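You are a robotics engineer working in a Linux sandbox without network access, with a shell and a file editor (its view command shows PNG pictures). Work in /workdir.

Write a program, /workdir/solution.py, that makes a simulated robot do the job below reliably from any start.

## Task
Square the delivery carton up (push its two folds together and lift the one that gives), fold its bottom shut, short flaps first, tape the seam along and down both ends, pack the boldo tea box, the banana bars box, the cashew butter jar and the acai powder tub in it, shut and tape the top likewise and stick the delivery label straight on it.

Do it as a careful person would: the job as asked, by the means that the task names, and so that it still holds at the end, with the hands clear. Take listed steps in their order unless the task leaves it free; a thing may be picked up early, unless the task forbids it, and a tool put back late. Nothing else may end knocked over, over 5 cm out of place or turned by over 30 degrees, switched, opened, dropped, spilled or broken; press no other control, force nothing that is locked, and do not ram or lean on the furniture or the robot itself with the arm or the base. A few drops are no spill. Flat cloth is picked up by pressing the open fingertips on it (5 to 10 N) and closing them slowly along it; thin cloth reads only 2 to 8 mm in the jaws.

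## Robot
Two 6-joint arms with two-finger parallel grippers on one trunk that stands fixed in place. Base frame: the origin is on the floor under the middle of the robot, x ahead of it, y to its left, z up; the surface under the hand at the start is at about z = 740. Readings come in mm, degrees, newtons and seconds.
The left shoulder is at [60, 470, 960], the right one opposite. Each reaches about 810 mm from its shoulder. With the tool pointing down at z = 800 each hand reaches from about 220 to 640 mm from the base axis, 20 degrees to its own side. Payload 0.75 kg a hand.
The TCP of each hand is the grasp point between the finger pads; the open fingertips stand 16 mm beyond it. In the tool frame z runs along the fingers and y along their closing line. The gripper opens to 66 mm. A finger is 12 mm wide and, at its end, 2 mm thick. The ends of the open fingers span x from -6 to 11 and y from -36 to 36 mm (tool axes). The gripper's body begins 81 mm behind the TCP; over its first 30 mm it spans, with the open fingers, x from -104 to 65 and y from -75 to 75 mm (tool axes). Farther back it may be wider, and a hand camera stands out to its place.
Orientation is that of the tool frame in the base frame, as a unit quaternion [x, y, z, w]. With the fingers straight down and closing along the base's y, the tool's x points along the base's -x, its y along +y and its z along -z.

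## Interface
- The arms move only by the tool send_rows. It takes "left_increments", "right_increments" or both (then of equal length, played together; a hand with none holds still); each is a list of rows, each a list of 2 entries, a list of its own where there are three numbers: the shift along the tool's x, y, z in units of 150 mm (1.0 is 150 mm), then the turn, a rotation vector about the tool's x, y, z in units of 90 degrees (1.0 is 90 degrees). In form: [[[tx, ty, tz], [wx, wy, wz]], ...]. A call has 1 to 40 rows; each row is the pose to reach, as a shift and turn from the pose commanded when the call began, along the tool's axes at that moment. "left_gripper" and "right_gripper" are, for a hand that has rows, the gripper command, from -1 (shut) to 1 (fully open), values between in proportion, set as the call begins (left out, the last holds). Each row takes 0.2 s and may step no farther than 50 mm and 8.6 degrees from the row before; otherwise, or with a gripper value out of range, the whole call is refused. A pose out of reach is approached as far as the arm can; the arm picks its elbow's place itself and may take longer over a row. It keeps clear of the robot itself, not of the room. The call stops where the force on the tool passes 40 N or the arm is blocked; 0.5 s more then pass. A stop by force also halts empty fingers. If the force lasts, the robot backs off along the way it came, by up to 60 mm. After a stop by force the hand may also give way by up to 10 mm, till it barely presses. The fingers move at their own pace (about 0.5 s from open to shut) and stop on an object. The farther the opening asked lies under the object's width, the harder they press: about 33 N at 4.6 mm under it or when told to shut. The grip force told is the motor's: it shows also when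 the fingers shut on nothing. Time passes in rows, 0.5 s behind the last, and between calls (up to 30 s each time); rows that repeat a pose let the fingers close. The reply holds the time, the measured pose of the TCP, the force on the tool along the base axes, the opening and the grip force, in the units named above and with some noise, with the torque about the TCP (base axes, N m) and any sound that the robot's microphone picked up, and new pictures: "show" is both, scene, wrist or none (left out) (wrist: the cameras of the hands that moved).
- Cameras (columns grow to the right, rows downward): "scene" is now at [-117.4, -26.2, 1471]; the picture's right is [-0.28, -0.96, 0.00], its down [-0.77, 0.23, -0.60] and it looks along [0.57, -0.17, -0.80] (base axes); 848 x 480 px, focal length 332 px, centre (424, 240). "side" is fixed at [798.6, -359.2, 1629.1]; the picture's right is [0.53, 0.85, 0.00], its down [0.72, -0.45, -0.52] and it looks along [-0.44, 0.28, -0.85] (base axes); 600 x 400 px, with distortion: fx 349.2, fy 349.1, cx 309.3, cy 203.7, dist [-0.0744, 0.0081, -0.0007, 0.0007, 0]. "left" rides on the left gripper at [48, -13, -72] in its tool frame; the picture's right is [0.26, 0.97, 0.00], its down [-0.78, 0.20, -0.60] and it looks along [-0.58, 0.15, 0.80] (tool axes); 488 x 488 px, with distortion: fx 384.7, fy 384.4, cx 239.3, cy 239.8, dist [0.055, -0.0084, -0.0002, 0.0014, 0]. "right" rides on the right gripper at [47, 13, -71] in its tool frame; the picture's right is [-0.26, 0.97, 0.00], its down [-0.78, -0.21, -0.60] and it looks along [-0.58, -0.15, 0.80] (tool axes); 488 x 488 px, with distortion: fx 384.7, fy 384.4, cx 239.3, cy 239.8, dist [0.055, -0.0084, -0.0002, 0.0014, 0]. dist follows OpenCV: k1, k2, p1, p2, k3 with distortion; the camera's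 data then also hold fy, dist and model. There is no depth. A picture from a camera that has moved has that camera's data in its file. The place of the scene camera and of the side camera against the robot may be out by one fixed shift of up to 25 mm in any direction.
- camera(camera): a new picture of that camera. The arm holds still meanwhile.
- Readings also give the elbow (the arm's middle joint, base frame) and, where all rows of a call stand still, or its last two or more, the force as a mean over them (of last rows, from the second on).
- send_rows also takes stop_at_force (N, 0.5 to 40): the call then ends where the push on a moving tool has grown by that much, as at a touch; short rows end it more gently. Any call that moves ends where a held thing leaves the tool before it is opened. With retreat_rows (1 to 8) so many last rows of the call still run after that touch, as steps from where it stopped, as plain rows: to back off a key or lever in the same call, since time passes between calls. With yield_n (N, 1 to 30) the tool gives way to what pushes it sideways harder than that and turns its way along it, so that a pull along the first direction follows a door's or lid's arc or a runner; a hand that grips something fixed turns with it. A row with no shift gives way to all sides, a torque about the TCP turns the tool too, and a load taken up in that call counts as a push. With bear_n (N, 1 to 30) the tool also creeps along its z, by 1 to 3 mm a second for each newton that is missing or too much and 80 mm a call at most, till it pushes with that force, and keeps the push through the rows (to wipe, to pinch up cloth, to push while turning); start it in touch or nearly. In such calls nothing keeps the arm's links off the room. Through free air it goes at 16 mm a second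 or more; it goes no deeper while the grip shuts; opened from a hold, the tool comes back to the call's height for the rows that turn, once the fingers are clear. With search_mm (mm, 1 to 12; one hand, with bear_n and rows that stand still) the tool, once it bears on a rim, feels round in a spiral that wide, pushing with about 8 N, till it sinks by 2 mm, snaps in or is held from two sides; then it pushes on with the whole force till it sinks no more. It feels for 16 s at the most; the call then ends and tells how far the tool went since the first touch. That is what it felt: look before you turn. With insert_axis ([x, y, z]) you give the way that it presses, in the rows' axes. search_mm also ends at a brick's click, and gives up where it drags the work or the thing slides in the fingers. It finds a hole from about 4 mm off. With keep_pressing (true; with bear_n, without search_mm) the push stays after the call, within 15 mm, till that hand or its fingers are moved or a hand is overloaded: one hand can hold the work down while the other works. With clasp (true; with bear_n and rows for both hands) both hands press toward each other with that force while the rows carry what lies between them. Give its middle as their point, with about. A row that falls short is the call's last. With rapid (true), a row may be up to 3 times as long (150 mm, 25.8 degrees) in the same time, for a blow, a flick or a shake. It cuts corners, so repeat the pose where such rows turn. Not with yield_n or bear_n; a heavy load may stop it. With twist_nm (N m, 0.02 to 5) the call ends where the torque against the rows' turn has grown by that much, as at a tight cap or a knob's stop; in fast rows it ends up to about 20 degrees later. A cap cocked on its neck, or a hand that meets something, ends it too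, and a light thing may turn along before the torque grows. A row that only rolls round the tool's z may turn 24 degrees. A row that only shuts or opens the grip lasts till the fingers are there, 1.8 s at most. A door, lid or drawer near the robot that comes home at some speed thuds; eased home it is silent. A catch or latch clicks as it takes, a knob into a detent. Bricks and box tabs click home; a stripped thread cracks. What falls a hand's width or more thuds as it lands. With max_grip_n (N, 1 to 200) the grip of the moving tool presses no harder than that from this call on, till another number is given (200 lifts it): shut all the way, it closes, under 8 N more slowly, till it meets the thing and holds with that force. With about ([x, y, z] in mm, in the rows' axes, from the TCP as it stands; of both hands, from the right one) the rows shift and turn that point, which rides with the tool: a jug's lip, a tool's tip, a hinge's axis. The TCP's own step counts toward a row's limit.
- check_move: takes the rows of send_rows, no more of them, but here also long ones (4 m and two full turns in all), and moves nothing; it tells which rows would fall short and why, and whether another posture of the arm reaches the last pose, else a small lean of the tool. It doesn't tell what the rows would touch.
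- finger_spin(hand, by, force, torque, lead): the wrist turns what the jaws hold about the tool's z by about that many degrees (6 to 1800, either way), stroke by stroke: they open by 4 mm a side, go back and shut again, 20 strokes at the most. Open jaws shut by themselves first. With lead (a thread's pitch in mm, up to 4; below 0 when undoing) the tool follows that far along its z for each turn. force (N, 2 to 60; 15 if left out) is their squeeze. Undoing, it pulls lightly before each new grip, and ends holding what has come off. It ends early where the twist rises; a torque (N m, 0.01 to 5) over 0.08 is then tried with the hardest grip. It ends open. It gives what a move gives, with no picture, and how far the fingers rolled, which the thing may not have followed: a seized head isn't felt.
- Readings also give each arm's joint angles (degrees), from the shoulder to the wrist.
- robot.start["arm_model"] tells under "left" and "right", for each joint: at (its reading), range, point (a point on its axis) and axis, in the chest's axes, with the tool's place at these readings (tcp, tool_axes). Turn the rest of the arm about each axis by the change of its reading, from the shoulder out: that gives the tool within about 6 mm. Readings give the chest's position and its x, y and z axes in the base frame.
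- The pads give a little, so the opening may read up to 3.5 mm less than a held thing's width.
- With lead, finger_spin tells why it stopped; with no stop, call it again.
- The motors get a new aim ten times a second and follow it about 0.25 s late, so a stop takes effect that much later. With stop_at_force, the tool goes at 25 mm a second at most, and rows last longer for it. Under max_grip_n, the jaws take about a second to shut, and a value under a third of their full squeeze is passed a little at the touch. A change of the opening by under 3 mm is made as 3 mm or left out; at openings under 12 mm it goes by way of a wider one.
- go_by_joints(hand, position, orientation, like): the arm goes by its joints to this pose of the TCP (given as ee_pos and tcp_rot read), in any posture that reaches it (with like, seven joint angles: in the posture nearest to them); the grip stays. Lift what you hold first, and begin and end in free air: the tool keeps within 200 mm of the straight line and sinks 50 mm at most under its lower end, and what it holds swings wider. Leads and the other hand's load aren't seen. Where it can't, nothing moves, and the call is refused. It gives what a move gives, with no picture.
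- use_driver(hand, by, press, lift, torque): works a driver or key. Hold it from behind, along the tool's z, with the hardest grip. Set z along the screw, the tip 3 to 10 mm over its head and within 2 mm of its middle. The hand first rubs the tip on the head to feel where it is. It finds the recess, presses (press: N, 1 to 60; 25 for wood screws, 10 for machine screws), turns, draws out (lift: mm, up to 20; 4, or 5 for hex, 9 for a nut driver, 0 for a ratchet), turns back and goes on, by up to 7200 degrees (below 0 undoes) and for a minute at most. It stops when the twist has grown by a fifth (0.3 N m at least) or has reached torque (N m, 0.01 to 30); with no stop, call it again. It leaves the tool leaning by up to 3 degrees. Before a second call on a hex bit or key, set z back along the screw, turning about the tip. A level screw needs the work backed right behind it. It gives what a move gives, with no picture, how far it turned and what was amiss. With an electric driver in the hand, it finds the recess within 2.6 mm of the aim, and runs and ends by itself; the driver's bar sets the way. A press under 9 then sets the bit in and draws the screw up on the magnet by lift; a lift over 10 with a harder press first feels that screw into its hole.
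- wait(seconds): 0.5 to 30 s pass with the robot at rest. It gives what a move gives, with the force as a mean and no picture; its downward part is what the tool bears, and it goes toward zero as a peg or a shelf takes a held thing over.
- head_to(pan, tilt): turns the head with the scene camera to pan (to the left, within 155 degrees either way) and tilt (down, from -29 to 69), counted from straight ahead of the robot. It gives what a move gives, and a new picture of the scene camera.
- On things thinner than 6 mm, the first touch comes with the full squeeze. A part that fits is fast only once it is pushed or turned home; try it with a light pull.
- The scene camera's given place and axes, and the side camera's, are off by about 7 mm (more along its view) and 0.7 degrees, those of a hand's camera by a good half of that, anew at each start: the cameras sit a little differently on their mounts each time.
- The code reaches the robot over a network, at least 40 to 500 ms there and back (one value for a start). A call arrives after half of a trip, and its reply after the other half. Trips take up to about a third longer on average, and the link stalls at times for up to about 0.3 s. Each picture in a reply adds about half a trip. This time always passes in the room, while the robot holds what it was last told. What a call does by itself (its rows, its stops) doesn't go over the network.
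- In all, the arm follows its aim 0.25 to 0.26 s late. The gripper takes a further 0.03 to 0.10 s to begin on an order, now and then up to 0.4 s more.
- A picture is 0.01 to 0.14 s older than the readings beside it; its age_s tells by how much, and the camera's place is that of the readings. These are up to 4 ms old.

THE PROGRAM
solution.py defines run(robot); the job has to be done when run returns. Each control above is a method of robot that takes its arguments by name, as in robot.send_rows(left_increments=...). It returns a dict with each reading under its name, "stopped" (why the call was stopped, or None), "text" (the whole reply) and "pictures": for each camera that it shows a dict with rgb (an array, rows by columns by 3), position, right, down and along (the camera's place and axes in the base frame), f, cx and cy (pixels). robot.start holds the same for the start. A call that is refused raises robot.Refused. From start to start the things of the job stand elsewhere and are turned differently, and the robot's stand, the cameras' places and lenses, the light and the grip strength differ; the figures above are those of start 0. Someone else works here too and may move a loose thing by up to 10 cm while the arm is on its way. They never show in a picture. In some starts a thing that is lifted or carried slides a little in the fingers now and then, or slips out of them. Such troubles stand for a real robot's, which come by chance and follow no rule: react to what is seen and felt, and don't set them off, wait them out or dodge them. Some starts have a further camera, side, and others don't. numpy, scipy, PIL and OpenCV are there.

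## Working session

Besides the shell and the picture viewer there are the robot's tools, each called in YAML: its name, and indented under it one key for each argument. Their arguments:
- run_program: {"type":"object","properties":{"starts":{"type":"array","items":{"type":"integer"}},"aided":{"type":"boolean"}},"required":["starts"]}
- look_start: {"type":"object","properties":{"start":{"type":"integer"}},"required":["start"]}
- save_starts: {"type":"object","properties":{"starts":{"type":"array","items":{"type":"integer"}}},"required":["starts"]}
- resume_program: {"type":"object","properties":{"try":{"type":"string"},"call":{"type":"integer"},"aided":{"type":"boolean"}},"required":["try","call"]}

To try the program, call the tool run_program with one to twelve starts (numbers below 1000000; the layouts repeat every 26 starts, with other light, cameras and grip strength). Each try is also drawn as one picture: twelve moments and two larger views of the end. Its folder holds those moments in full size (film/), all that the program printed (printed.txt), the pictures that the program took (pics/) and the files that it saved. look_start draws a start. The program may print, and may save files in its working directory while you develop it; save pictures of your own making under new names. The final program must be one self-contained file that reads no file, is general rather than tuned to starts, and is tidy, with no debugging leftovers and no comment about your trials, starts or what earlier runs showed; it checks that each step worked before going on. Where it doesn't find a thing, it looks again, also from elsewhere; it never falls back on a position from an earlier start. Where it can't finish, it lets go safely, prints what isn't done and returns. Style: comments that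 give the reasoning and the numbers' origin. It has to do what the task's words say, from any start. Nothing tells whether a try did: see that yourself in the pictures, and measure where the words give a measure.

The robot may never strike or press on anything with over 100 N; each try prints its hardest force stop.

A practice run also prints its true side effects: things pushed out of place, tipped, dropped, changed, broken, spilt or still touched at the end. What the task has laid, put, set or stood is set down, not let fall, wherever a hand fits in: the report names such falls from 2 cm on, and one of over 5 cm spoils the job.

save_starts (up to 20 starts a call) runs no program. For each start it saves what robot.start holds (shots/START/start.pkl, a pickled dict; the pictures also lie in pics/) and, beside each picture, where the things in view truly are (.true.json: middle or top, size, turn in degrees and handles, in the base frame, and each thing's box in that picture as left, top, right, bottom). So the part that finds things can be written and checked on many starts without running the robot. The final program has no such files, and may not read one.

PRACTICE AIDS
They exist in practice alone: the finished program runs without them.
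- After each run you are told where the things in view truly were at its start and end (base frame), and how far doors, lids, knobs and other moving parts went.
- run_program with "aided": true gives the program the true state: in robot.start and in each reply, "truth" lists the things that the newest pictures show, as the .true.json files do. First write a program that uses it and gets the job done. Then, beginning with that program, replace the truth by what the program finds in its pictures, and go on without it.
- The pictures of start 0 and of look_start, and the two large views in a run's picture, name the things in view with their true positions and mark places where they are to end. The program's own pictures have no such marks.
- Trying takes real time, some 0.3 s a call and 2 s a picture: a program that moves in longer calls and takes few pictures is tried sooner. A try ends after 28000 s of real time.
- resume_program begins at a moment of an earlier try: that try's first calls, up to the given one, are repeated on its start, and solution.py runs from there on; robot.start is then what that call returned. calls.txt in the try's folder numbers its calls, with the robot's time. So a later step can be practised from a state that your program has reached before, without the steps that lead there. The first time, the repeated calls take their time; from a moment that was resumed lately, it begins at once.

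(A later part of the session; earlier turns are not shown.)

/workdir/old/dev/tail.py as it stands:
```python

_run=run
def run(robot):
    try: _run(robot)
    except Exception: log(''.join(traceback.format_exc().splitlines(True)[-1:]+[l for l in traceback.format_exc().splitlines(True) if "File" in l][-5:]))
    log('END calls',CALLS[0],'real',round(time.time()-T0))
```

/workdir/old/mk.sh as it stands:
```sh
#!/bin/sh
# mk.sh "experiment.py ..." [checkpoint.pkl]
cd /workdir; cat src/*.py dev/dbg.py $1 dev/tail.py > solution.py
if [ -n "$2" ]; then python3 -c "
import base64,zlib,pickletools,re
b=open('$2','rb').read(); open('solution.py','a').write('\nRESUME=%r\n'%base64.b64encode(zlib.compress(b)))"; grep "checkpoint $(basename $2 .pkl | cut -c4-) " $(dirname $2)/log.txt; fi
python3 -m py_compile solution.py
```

```bash
cd /workdir && wc -l src/*.py && cat mk.sh
```

```text
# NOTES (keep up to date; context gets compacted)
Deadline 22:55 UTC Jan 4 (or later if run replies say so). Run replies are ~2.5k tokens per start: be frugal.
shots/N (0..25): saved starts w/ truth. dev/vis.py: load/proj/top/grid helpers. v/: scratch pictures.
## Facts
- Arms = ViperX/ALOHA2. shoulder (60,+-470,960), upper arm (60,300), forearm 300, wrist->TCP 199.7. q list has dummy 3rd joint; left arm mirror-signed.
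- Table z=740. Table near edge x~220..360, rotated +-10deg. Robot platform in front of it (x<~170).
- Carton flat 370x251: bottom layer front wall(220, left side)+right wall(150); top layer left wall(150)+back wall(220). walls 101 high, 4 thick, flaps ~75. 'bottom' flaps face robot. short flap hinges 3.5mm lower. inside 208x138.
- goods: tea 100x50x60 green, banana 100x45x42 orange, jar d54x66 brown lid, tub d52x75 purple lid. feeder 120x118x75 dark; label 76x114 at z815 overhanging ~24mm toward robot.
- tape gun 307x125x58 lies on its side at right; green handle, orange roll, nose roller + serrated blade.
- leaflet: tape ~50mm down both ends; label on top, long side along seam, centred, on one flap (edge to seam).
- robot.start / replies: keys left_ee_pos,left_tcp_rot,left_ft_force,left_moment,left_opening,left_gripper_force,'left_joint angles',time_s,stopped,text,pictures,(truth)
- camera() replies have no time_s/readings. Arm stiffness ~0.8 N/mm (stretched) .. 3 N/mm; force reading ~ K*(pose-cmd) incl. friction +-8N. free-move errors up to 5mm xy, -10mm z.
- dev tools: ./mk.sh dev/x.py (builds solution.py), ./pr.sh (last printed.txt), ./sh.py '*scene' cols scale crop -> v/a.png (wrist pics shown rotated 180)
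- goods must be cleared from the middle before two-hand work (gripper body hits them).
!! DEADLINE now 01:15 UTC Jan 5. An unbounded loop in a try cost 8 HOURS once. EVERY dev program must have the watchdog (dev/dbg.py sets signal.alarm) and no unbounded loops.
   240 src/10_geom.py
   204 src/20_rig.py
   281 src/25_room.py
   169 src/30_sight.py
   137 src/35_fit.py
    99 src/40_things.py
   422 src/45_ways.py
   238 src/50_bench.py
   691 src/60_job.py
  2481 total
#!/bin/sh
# [UPTO=n] [SNAP=0] [LIMIT=s] mk.sh [runs/X/ckN.pkl ...] : development build of solution.py
cd /workdir; cat src/*.py dev/dbg.py $EXTRA > solution.py; echo "UPTO,SNAP,LIMIT=${UPTO:-99},${SNAP:-1},${LIMIT:-6000}" >> solution.py
if [ -n "$1" ]; then python3 -c "
import base64,zlib,pickle,sys
B=[open(f,'rb').read() for f in sys.argv[1:]]; open('solution.py','a').write('RESUME=%r\n'%base64.b64encode(zlib.compress(pickle.dumps(B)))); print('resume at calls',[pickle.loads(b)[1] for b in B])" "$@"; fi
python3 -m py_compile solution.py
```

```bash
cd /workdir && cat src/60_job.py
```

```text
# ------------------------------------------------------------------- the job
# Where the carton stands (y, and the seam's yaw), from the arms' lengths: for
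# folding and taping both hands reach it there, for packing the right one reaches
# down into it. It stands as near as x = 430, or as the table's edge allows.
FOLDING, PACKING, TURNED = (-135, -27), (-280, -27), (-220, 35)
NEAREST = 430.0
GOES = 7              # how often a step is begun before the job is given up
SQUEEZE = 28.0        # N that push the flat carton's folds together, the joints' friction included
FIRMER = 0, 1.3, 2.6  # N more on a wall for each new go, where the tape does not take


class Job(Bench):
    def __init__(self, robot):
        super().__init__(robot)
        self.carton = Thing("carton", lying_carton, (-145, -35), (0,))
        self.gun = Thing("tape gun", gun_shape, loose=(0,), guesses=[(0,), (180,)])
        self.gun_place = None  # its state as it was first found
        self.feeder = Thing("label feeder", feeder_shape)
        self.label, self.hanging_label = Thing("label", label_shape), Thing("label in hand", hanging_label_shape)
        self.leaflet = Thing("leaflet", leaflet_shape, (-45, 45))
        self.berths = {Good("boldo tea box", (100, 50, 60), "green", 12): Berth(20, 20, 13, 8, 16, -46, 16),
                       Good("banana bars box", (100, 45, 42), "yellow", 20): Berth(16, 20, 9, 12, 12, 36, 16),
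                       Good("cashew butter jar", (54, 54, 66), "brown", 24, 25): Berth(17, 0, 22, 0, 0, -4, -37),
                       Good("acai powder tub", (52, 52, 75), "purple", 20, 24.4): Berth(22, 0, 22, 0, 0, -4, 37)}
        self.loose_goods = list(self.berths)
        self.troubles = []     # what has gone wrong in the step in hand
        self.labelled = False
        self.unbroken = False  # whether the strip in hand was heard to run from wall to wall
        self.sprung = ()  # the angles that the standing carton's upper flaps take when they are let go

    # -- getting ready
    def survey(self):
        """Calibrate, and find everything."""
        views = self.calibrate()
        self.find_table(views[0])
        things = [self.carton, self.leaflet, self.gun, self.feeder, *self.loose_goods]
        for thing in things:
            angles = {self.carton: [FLAT], self.gun: [0]}.get(thing, [])
            thing.state = vec(0, 0, TABLE + GUN_HALF * (thing is self.gun), 0, *angles)
            if self.search(thing, views[0]):
                self.things.append(thing)
        self.find(*things)
        self.refit(self.carton, views, rise=8)
        self.refit(self.carton, views, rise=8)
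        self.top = self.carton.state[2]
        for thing in things[1:]:
            thing.state[2] += self.top - TABLE
            self.refit(thing, views, rise=2)
        self.gun_place = self.gun.state

    def station(self, y, yaw, z=None):
        """A state for the standing carton, with a corner at most 10 mm over the table's edge."""
        corners = np.array([rot_z(yaw) @ vec(-END, side * SIDE, 0) for side in (-1, 1)])
        x = next((x for x in np.arange(NEAREST, 520, 5) if self.inside_table(corners + (x, y, 0)).min() > -10), 520)
        return vec(x, y, self.carton.state[2] if z is None else z, yaw)

    # -- moving goods about
    def shift(self, good, hand, spots, suits):
        """Set a good down at the first of some spots that is free and suits; tells whether there is one."""
        others = self.obstacles((good, "table"))
        spots = np.c_[spots, np.full(len(spots), good.state[2])]
        spots = spots[(self.inside_table(spots) > 45) & (gaps_to(spots + 8 * Z, others) > good.size[1] / 2 + 28)]

        def put_ways(grasp):
            held_at = atan2(grasp[1][1, 2], grasp[1][0, 2])
            for spot, yaw in itertools.product(spots, (0, -25, 25)):
                state = np.r_[spot, bearing(hand, spot) + yaw - held_at]
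                spheres = filling(good.at(state))
                if self.inside_table(spheres).min() > 27 and gap_between(spheres, others) > 25 and suits(state):
                    yield put_legs(compose((spot, rot_z(state[3])), grasp), good.depth + 25)

        for picks in shift_picks(good, hand):
            try:
                pick = self.choose(hand, picks, good, good.opening, (good,))
                ways = itertools.islice(put_ways(pick.legs["down"].poses[0]), 60)
                put = self.choose(hand, ways, None, good.opening, (good,), least=8)
            except Trouble:
                continue
            self.take(pick, good.size[1], good.squeeze, 0.1)
            self.set_down(put)
            self.find(good)
            return True
        return False

    def bring(self, good, hand, to, can_take):
        """One hand sets a good down where the other can take it."""
        spots = cells_round((420, 0), (200, 160), 20)
        return self.shift(good, hand, spots[np.argsort(np.linalg.norm(spots - SHOULDER[to][:2], axis=1))],
                          lambda state: good.allows(state, can_take))

    def make_room(self, *swept, but=None):
        """Set the goods aside that stand within some spheres."""
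        spheres = np.vstack(swept)
        spheres = spheres[spheres[:, 2] - spheres[:, 3] < self.top + 110]

        def aside(good, hand):
            side = np.sign(SHOULDER[hand][1])
            spots = cells_round((420, 280 if hand == "left" else -800), (200, 260), 20)
            spots = spots[gaps_to(np.c_[spots, np.full(len(spots), self.top + 30)], self.gun.parts) > 110]
            return self.shift(good, hand, spots[np.argsort(np.linalg.norm(spots - (420, 480 * side), axis=1))],
                              lambda state: gap_between(spheres, good.at(state)) > 30
                              and (hand == "left" or good.allows(state, lambda: self.packing_pick(good, 10))))

        def across(good, hand):
            return self.bring(good, hand, "left", lambda: self.choose(
                "left", pick_ways(good, "left", 45, 24), good, WIDE, (good,), least=8))
        for _ in range(8):
            goods = [good for good in self.loose_goods
                     if good is not but and len(spheres) and gap_between(spheres, good.parts) < 14]
            if not goods:
                return
            self.park(*HANDS)
            goods.sort(key=lambda good: -good.state[1])
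            if not any(move(good, hand) for move, hand in ((aside, "left"), (aside, "right"), (across, "right")) for good in goods):
                break
        raise Trouble("the goods leave no room to work")

    def plan(self, hand, ways, thing=None, opening=None, skip=(), **limits):
        """Choose a way, if need be one from which goods have to be set aside first."""
        ways = list(ways)
        try:
            return self.choose(hand, ways, thing, opening, skip, **limits)
        except Trouble:
            return self.choose(hand, ways, thing, opening, (*skip, *self.loose_goods), **limits)

    # -- squaring up
    def opened(self):
        """The angle of the lying carton's walls, where it is plainly more than flat."""
        return self.carton.state[4] if self.carton.state[4] > 6 else 0

    def squaring_ways(self, least=3):
        """Both hands' ways to open the carton where it lies, and the room that this and standing it up take."""
        carton, skip = self.carton, (self.carton, "table", *HANDS)
        if abs(carton.state[3] + 90) > 19:
            raise Trouble("the carton lies askew")
        force = SQUEEZE + 3 * min(2, len(self.troubles))
        left = self.plan("left", flat_left_ways(force), carton, 0, skip, least=least)
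        # Pushing across its own plane the arm is so soft that its command would run too far ahead of it.
        if abs(giving("left", left.start, SQUEEZE * carton.pose[1][:, 0])[0]) > 5.6 - least / 10:
            raise Trouble("the carton lies askew")
        right = self.plan("right", flat_right_ways(force, self.opened()), carton, 50, skip, least=least)
        _, _, swept = self.tip_up_way(np.r_[carton.state[:4], 90], least)
        return left, right, np.vstack([self.swept(left), self.swept(right), swept])

    def drag(self):
        """Pull the flat carton toward a place where both hands reach its folds; a short step, as its turning is hard to foresee."""
        carton, start = self.carton, self.carton.state
        fixed = self.obstacles((carton, "table", *self.loose_goods))
        room = min(10, gap_between(filling(carton.parts), fixed) - 3)
        spots = [vec(x, y, 0) for x in range(45, 230, 15) for y in (0, 70, -70)]
        for y, yaw, ahead in options((-160, -135, -190, -110, -215, -85), (-90, -83, -97, -76, -104), (0, -20, 20, -35)):
            x = max(NEAREST + 10, NEAREST + 105 - self.inside_table(vec(NEAREST, y - 40))) + ahead
            goal = vec(x, y, start[2], yaw, start[4])
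            there = gap_between(filling(carton.at(goal)), fixed) > 10 and carton.allows(goal, lambda: self.squaring_ways(9))
            if not there:
                continue
            step = start + (goal - start) / max(1, norm(goal[:2] - start[:2]) / 80, abs(yaw - start[3]) / 22)

            def misfit(state):
                return norm((state - step) * (1, 1, 0, 2.5, 0))
            for spot in sorted(spots, key=lambda spot: misfit(pulled(start, step, spot)[-1]) + abs(spot[1]) / 5):
                states = pulled(start, step, spot)
                swept = np.vstack([filling(carton.at(state)) for state in states[1:]])
                on_table = min(self.inside_table(state[:3] + rot_z(state[3]) @ spot) for state in states) > 25
                way = (on_table and misfit(states[-1]) < 0.8 * misfit(start) and gap_between(swept, fixed) > room
                       and possible(self.plan, "right", pull_ways(states, spot), None, 0, (carton, "table")))
                if way:
                    self.make_room(swept, self.swept(way), there[2])
                    self.travel(way)
                    self.confirm(carton)
                    self.do("press slide away", way)
                    carton.state = states[-1]
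                    self.park("right")
                    return self.follow(carton, 80)
        raise Trouble("there is no place to square the carton up")

    def fingertip(self, hand):
        """Where the end of a hand's lower finger is."""
        p, R = self.pose(hand)
        return p + TIP * R[:, 2] - (self.opening(hand) / 2 + 1) * np.sign(R[2, 1]) * R[:, 1]

    def span(self):
        return norm(self.fingertip("left") - self.fingertip("right"))

    def meet_fold(self, way, above):
        """Feel for the table, and bring a fingertip to the fold so far above it; gives the table's height.

        A tip 3 mm off the crease loses much of the push's lever. The soft joints miss alike each
        time, so a second go makes up for the first one's miss.
        """
        self.do("touch", way)
        table = self.fingertip(way.hand)[2]
        way.offset = (table - self.top + 1) * Z
        for _ in range(4):
            self.do("level meet", way)
            low = table + above - self.fingertip(way.hand)[2]
            if abs(low) < 1.3:
                break
            way.offset = way.offset + 0.8 * low * Z
        return table

    def break_open(self, left, right):
        """Push the folds together and begin to lift the right one; at 24 degrees they are 8 mm nearer."""
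        self.do("squeeze", left, right)
        before = self.span()
        self.do("start", left, right)
        nearer, pushed = before - self.span(), self.now["right_ft_force"] @ self.carton.pose[1][:, 0]
        if nearer < 3 and pushed > 6:
            self.do("sink meet", left, right)
        if not (3 < nearer < 18 and pushed > 6):
            raise Trouble("the flat carton does not open")

    def see_corner(self):
        """Tells whether the lying carton's walls stand about square."""
        self.follow(self.carton, 40)
        return abs(self.carton.state[4] - 90) < 14

    def square(self):
        """Open the flat carton; then take its walls past square so that they stay."""
        carton = self.carton
        if carton.loose[0] and self.see_corner():
            return
        for _ in range(9):
            if not possible(self.squaring_ways):
                self.drag()
        left, right, swept = self.squaring_ways()
        self.make_room(swept)
        self.reach(left, right)
        table = self.top
        if self.opened():
            self.do("touch meet", left)
            self.do("level meet", right)
        else:
            self.meet_fold(left, 1.6)
            table = self.meet_fold(right, 8.2)
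        carton.loose, carton.guesses = (6,), [(corner,) for corner in np.arange(FLAT, 120, 11)]
        if self.opened() < 20:
            self.break_open(left, right)
        self.do("rise stand", left, right)
        self.do("hold", right)
        self.do("away", left)
        self.park("left")
        if not self.see_corner():
            raise Trouble("the carton has slipped from under the fingers")
        right.offset = (table - self.top - 1.5) * Z
        self.do("past far", right)
        self.call("wait", seconds=10)  # the creases set in about that time
        self.do("back ease away", right)
        if not self.see_corner():
            raise Trouble("the carton does not stay square")

    def tip_up_way(self, state, least=0):
        goal = self.station(*FOLDING, self.top + FLAP + HIGH)
        path = tip_up_path(state, goal)
        way = self.plan("right", tip_up_ways(path, state[4]), None, 40, (self.carton, "left"), least=least)
        return goal, way, np.vstack([self.swept(way), *(filling(placed(carton_parts((0,) * 4, 0, 90), pose)) for pose in path)])

    def stand_up(self):
        """Stand the carton bottom up where it is to be folded."""
        carton = self.carton
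        if carton.shape is lying_carton:
            goal, way, swept = self.tip_up_way(carton.state)
            self.make_room(swept)
            self.travel(way)
            self.confirm(carton)
            self.pinch(way)
            self.do("lift", way)
            self.check_pinch("right")
            carton.shape, carton.yaws, carton.loose, carton.guesses = standing_carton, (-100, 80), (5, 5, 5, 5, 0), ()
            carton.state, self.sprung = np.r_[goal, np.zeros(5)], (0,) * 4
            self.do("carry down", way)
            self.grip(right=40)
            self.do("away", way)
        self.follow(carton, 32)

    def check_pinch(self, hand):
        if not 1 < self.opening(hand) < 9:
            raise Trouble("the fingers do not hold the flap")

    def pinch(self, way):
        self.do("pinch", way)
        self.grip(rows=4, **{way.hand: 0})
        self.check_pinch(way.hand)

    def clasp(self, ways, swept):
        """Take the carton between both hands along their ways, slowly at either end; 8 N hold it."""
        self.make_room(swept, *map(self.swept, ways))
        self.travel(*ways)
        self.confirm(self.carton)
        self.settle(*HANDS)
< truncated lines 291-384 >
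        for side in SIDES:
            self.scan(carton, views, 4 + side, (self.sprung[side], 0))
        if 0 in carton.state[4:8]:
            self.sprung = self.sprung[FAR], carton.state[4 + LEFT], self.sprung[NEAR], carton.state[4 + RIGHT]
            raise Trouble("a flap still stands up")

    # -- taping
    def gun_home(self):
        """The way toward the right shoulder, in the lying gun's axes."""
        return unit((SHOULDER["right"] - self.gun.state[:3]) * (1, 1, 0)) @ self.gun.pose[1]

    def gun_lifts(self):
        """The lifts that keep the gun clear of other things, and the elbow bent under its weight."""
        gun, others = self.gun, self.obstacles((self.gun, "table"))
        room = min(10, gap_between(filling(gun.parts), others) - 3)
        for lift in gun_lifts(self.gun_home()):
            poses = [compose(gun.pose, pose) for pose in lift[1:]]
            swept = np.vstack([filling(placed(gun_shape(), compose(pose, inverse(GUN_GRASP)))) for pose in poses])
            if max(stretch("right", pose) for pose in poses) < 545 and gap_between(swept, others) > room:
                yield lift

    def gun_pick(self):
        ways = (dict(over=leg(shifted(lift[0], 75 * Z)), down=leg(lift[0], pace=20), up=leg(*lift[1:], pace=16))
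                for lift in self.gun_lifts() if not self.gun.state[4])
        return self.choose("right", ways, self.gun, 45, (self.gun, "table"))

    def right_gun(self):
        """A gun that has fallen wrong side up or awry is hoisted by its tail and laid down in its place."""
        gun = self.gun
        self.take(self.choose("right", hoist_ways(gun.state[4], self.gun_home()), gun, 45, (gun,)), HANDLE, 200, GUN_KG)
        self.held["right"] = gun, GUN_HANGING
        self.put_gun_back()
        self.find(gun)

    def take_gun(self):
        if not possible(self.gun_pick):
            self.right_gun()
        self.take(self.gun_pick(), HANDLE, 200, GUN_KG)
        self.held["right"] = self.gun, inverse(GUN_GRASP)

    def check_gun(self):
        """Measure how the gun sits in the fingers; it slips mostly by turning about the line between the pads."""
        gun, grip = self.held["right"]
        pose, doubt = compose(self.pose("right"), grip), vec(3, 1, 3, 1, 4, 1)
        seen = self.look("scene"), self.screens(gun), mark_step(gun)

        def shape(x):
            return placed(gun_shape(), compose(pose, (x[:3], turn(x[3:]))))

        def score(x):
            return match(seen[0], shape(x), *seen[1:])[0]
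        guesses = (vec(slid, 0, 0, 0, swung, 0) for slid, swung in options((0, 12), (0, 4, 8, -4)))
        x = max((fit(shape, guess, doubt, *seen) for guess in guesses), key=lambda x: score(x) - abs(x[0]) / 400)
        if score(x) < SURE:
            raise Trouble("the tape gun has slipped in the fingers")
        self.held["right"] = gun, compose(grip, (x[:3], turn(x[3:])))

    def put_gun_back(self):
        if self.held["right"][1] is GUN_HANGING:
            return self.set_down(self.choose("right", lower_ways(self.gun_place), None, 45, ("table",), least=0))
        ways = (dict(over=leg(lift[-1]), down=leg(*lift[-2::-1], pace=14), up=leg(shifted(lift[0], 75 * Z), pace=25))
                for lift in self.gun_lifts())
        self.set_down(self.choose("right", ways, self.gun, 45, ("table",), least=0))

    def taping(self, firmer=0):
        pried = 3.3 * max(0, self.opening("right") - HANDLE)  # the jaws part by 0.3 mm a degree
        return tape_legs(self.held["right"][1], self.carton.state[2], self.now["right_gripper_force"], firmer, pried)

    def roll(self, names, firmer=0):
        """Go along legs of the taping; tells whether tape came off the roll, which is heard about once a second."""
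        before = len(self.heard)
        for name in names.split():
            self.do(name, Way("right", self.taping(firmer), self.carton))
        return "rip" in self.heard[before:]

    def gun_has_slid(self, by):
        self.held["right"] = self.gun, compose(self.held["right"][1], (by * X, np.eye(3)))

    def tape_far_end(self):
        """Start the strip on the far wall and bring it onto the seam; tells whether it took."""
        self.roll("behind")
        self.settle("right")
        firmer = next((firmer for firmer in FIRMER if self.roll("stick", firmer)), None)
        self.heard = []
        self.roll("climb ease", firmer or 0)
        for _ in range(3):
            self.roll("mount")
            if norm(self.miss("right")[:2]) < 6:
                break
            self.gun_has_slid(7)  # it has caught on the edge, so it hangs lower than was thought
        return self.roll("begin") and firmer is not None

    def tape_seam(self):
        """Run on to the near edge. The height of the hand meanwhile shows whether the gun has slid in the jaws."""
        self.roll("run")
        p, R = compose(self.pose("right"), self.held["right"][1])
        high = (p + R @ ROLLER)[2] - (self.carton.state[2] + BOARD + ROLLER_R)
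        self.gun_has_slid(high if abs(high) > 4 else 0)
        self.roll("edge dip")

    def tape_near_end(self):
        """Run the strip down the near wall and cut it; tells whether it came there unbroken."""
        self.roll("dismount touch")
        farther = self.miss("right") @ self.carton.pose[1][:, 0]
        self.gun_has_slid(-farther if farther > 3 else 0)
        firmer = next((firmer for firmer in FIRMER if self.roll("lean upper", firmer) or "snap" in self.heard), 0)
        unbroken, self.heard = "snap" not in self.heard, []
        self.roll("lower", firmer)
        for cut in range(5):
            if self.heard[-1:] != ["snap"]:
                self.roll(f"cut{cut}")
        self.roll("away")
        return unbroken

    def see_strip(self):
        """Correct the carton's place by the strip on its top, which shows better than its edges do between the hands."""
        def strip(state):
            return placed([block(BOARD * Z, (2 * END, TAPE_WIDTH, 0.2))], (state[:3], rot_z(state[3])))
        carton = self.carton
        carton.state[:4] = fit(strip, carton.state[:4], vec(6, 6, 0, 3), self.look("scene"), self.screens(carton), 8, (12, 8, 4))

    def strip_shows(self):
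        """Whether the seam, and the near wall for 42 mm, are redder than the card beside them, as tape makes them by 0.45 or more."""
        view, = self.look("scene")
        line = np.r_[np.linspace((100, 0, BOARD), (-100, 0, BOARD), 12), np.linspace((-END, 0, -12), (-END, 0, -39), 5)]
        p, R = self.carton.pose
        left, on, right = (look_up(view.tones, view.project(p + (line + across * Y) @ R.T))[:, 1] for across in (54, 0, -54))
        return (on - (left + right) / 2).min() > 0.25

    def tape(self):
        """Hold the long flaps down and run one strip from the far wall over the seam down the near wall."""
        carton = self.carton
        if not (self.unbroken and self.strip_shows()):
            self.unbroken = False
            self.steer(*FOLDING, 30)
            hold = self.plan("left", hold_shut_ways(), carton, WIDE, (carton, "right"))
            self.park("right")
            self.reach(hold)
            self.do("near press", hold)
            if self.miss("left")[2] > 8:
                raise Trouble("the flaps do not shut")
            self.see_flaps(90, 90, 90, 90)
            self.find(self.gun)
            self.take_gun()
            self.travel(self.choose("right", [self.taping()], carton, None, (carton, "left", "stand"), least=-10))
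            self.check_gun()
            far = self.tape_far_end()
            self.do("away", hold)  # from here on the roller keeps the flaps down
            self.park("left")
            self.tape_seam()
            self.sprung = (90,) * 4
            possible(self.follow, carton, 36)  # the gun may have nudged it, and so may the left hand
            down = self.choose("left", hold_down_ways(), carton, WIDE, (carton,))
            self.travel(down)
            self.do("press", down)
            self.see_strip()
            self.unbroken = self.tape_near_end() and far
            self.do("away", down)
            self.park("left")
            self.put_gun_back()
            self.follow(carton, 40)
        if not (self.unbroken and self.strip_shows()):
            raise Trouble("the tape did not take from end to end")
        self.unbroken = False

    # -- packing
    def turn_over(self):
        """Clasp the carton between both hands and turn it onto its bottom."""
        carton = self.carton
        if carton.state[8]:
            return self.follow(carton, 40)
        self.steer(*FOLDING, 60)
        skip = (carton, *HANDS)
        for y, yaw, sense in options((0, -40, 40, -80, 80), (0, 15, -15, 30), (1, -1)):
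            goal = self.station(TURNED[0] + y, TURNED[1] + yaw, self.top + BOARD + HIGH)
            path = turn_over_path(carton, goal, sense)
            swept = np.vstack([filling(placed(carton_parts((90,) * 4, 0, 90), pose)) for _, pose in path])
            try:
                if gap_between(swept, self.obstacles((carton, "table", *self.loose_goods))) > 10:
                    ways = [self.plan(hand, clasp_ways(path, hand), None, WIDE, skip) for hand in HANDS]
                    break
            except Trouble:
                pass
        else:
            raise Trouble("the hands have no room to turn the carton over")
        self.clasp(ways, swept)
        carton.state, self.sprung = np.r_[goal, 0, 0, 0, 0, 90], (0,) * 4
        self.park(*HANDS)
        self.follow(carton, 40)

    def packing_pick(self, good, least=4):
        berth = self.berths[good]
        return self.choose("right", pick_ways(good, "right", berth.lean, berth.depth, berth.ahead, (-90,)),
                           good, good.opening, (good, "left"), least=least)

    def pack(self, good):
        """The right hand lowers a good into the carton; the left one first brings it within its reach."""
        carton, berth = self.carton, self.berths[good]
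        if good not in self.loose_goods:
            return
        self.steer(*PACKING)
        for _ in range(3):
            if not possible(self.packing_pick, good):
                self.park("right")
                if not self.bring(good, "left", "right", lambda: self.packing_pick(good, 10)):
                    way = self.plan("left", itertools.chain(*shift_picks(good, "left")), good, good.opening, (good,))
                    self.make_room(self.swept(way), but=good)
        self.take(self.packing_pick(good), good.size[1] - 2, good.squeeze, 0.1)
        way = self.choose("right", [berth_legs(good, berth)], carton, None, (carton,))
        self.reach(way)
        self.do("near", way)
        self.settle("right")
        self.do("down", way)
        if self.miss("right")[2] > 10 or abs(self.opening("right") - good.size[1]) > 9:
            self.do("up away", way)
            raise Trouble(f"the {good.name} has not reached the carton's floor")
        self.let_go("right", good.size[1] + 10)
        self.things.remove(good)
        self.loose_goods.remove(good)
        self.do("up away", way)
        self.follow(carton)

    # -- the label
    def take_label(self):
        """Pinch the label's end and lift it off the feeder."""
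        label, carton = self.label, self.carton
        self.park(*HANDS)
        self.follow(self.feeder, STRAY)
        label.state = np.r_[compose(self.feeder.pose, (LABEL_AT, np.eye(3)))[0], self.feeder.state[3]]
        self.follow(label, 50)

        def picking():
            way = self.choose("left", label_pick_ways(), label, 24, (self.feeder,))
            self.choose("left", label_lay_ways(way.legs["down"].poses[0][1]), carton, 0, (carton,))
            self.choose("right", label_press_ways(), carton, 46, (carton, "left"))
            return way
        for aside in (0, 45):
            if not possible(picking):
                self.steer(FOLDING[0] - aside, FOLDING[1])
        pick = picking()
        self.reach(pick)
        self.do("down", pick)
        self.grip(left=0)
        self.do("up", pick)
        self.held["left"] = self.hanging_label, inverse(pick.legs["down"].poses[0])

    def stick_label(self):
        """The left hand lays the label on; the right one holds it while the left peels its fingers off, and presses it on."""
        carton, label, lay = self.carton, self.label, None
        if not self.labelled:
            if "left" not in self.held:
                self.take_label()
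            lay = self.choose("left", label_lay_ways(self.held["left"][1][1].T), carton, None, (carton,))
            self.reach(lay)
            if paint(self.look("scene")[0], placed(self.load("left"), self.pose("left")))[0] < 0.25:
                del self.held["left"]
                raise Trouble("the label has not come along")
            self.do("lay", lay)
            del self.held["left"]
            self.labelled = True
        press = self.choose("right", label_press_ways(), carton, 46, (carton, "left"))
        self.travel(press)
        self.do("press", press)
        if lay:
            self.grip(left=14)
            self.do("peel away", lay)
            self.park("left")
        self.do(" ".join(list(press.legs)[2:]), press)
        self.park(*HANDS)
        self.follow(carton, 40)
        label.state = np.r_[compose(carton.pose, (LABEL_PLACE + BOARD * Z, np.eye(3)))[0], carton.state[3]]
        self.follow(label, 30)
        if abs(label.state[3] - carton.state[3]) > 8:
            raise Trouble("the label is not straight")

    def recover(self):
        """Get the hands free and clear, and see afresh where everything is."""
        self.withdraw()
        for hand, (thing, _) in list(self.held.items()):
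            if thing is self.gun:
                self.put_gun_back()
            elif thing in self.berths:
                self.put_back(hand, WIDE)
        self.carton.state[4:4 + len(self.sprung)] = self.sprung
        possible(self.find, *self.things)  # what is not found now fails the step that needs it

    def stages(self):
        packing = [(f"pack the {good.name}", lambda good=good: self.pack(good)) for good in self.berths]
        return [("find the things", self.survey), ("square the carton up", self.square), ("stand it bottom up", self.stand_up),
                ("shut the bottom", self.shut), ("tape the bottom", self.tape), ("turn the carton over", self.turn_over),
                *packing, ("shut the top", self.shut), ("tape the top", self.tape), ("stick the label on", self.stick_label)]


def run(robot):
    job = Job(robot)
    stages = job.stages()
    while stages and len(job.troubles) < GOES:
        try:
            if job.troubles:
                job.recover()
            stages[0][1]()
            stages, job.troubles = stages[1:], []
        except Trouble as why:
            job.troubles.append(why)
    if stages:
        possible(job.recover)
        print(f"Gave up, as {job.troubles[-1]}. Not done: " + "; ".join(name for name, _ in stages) + ".")
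```

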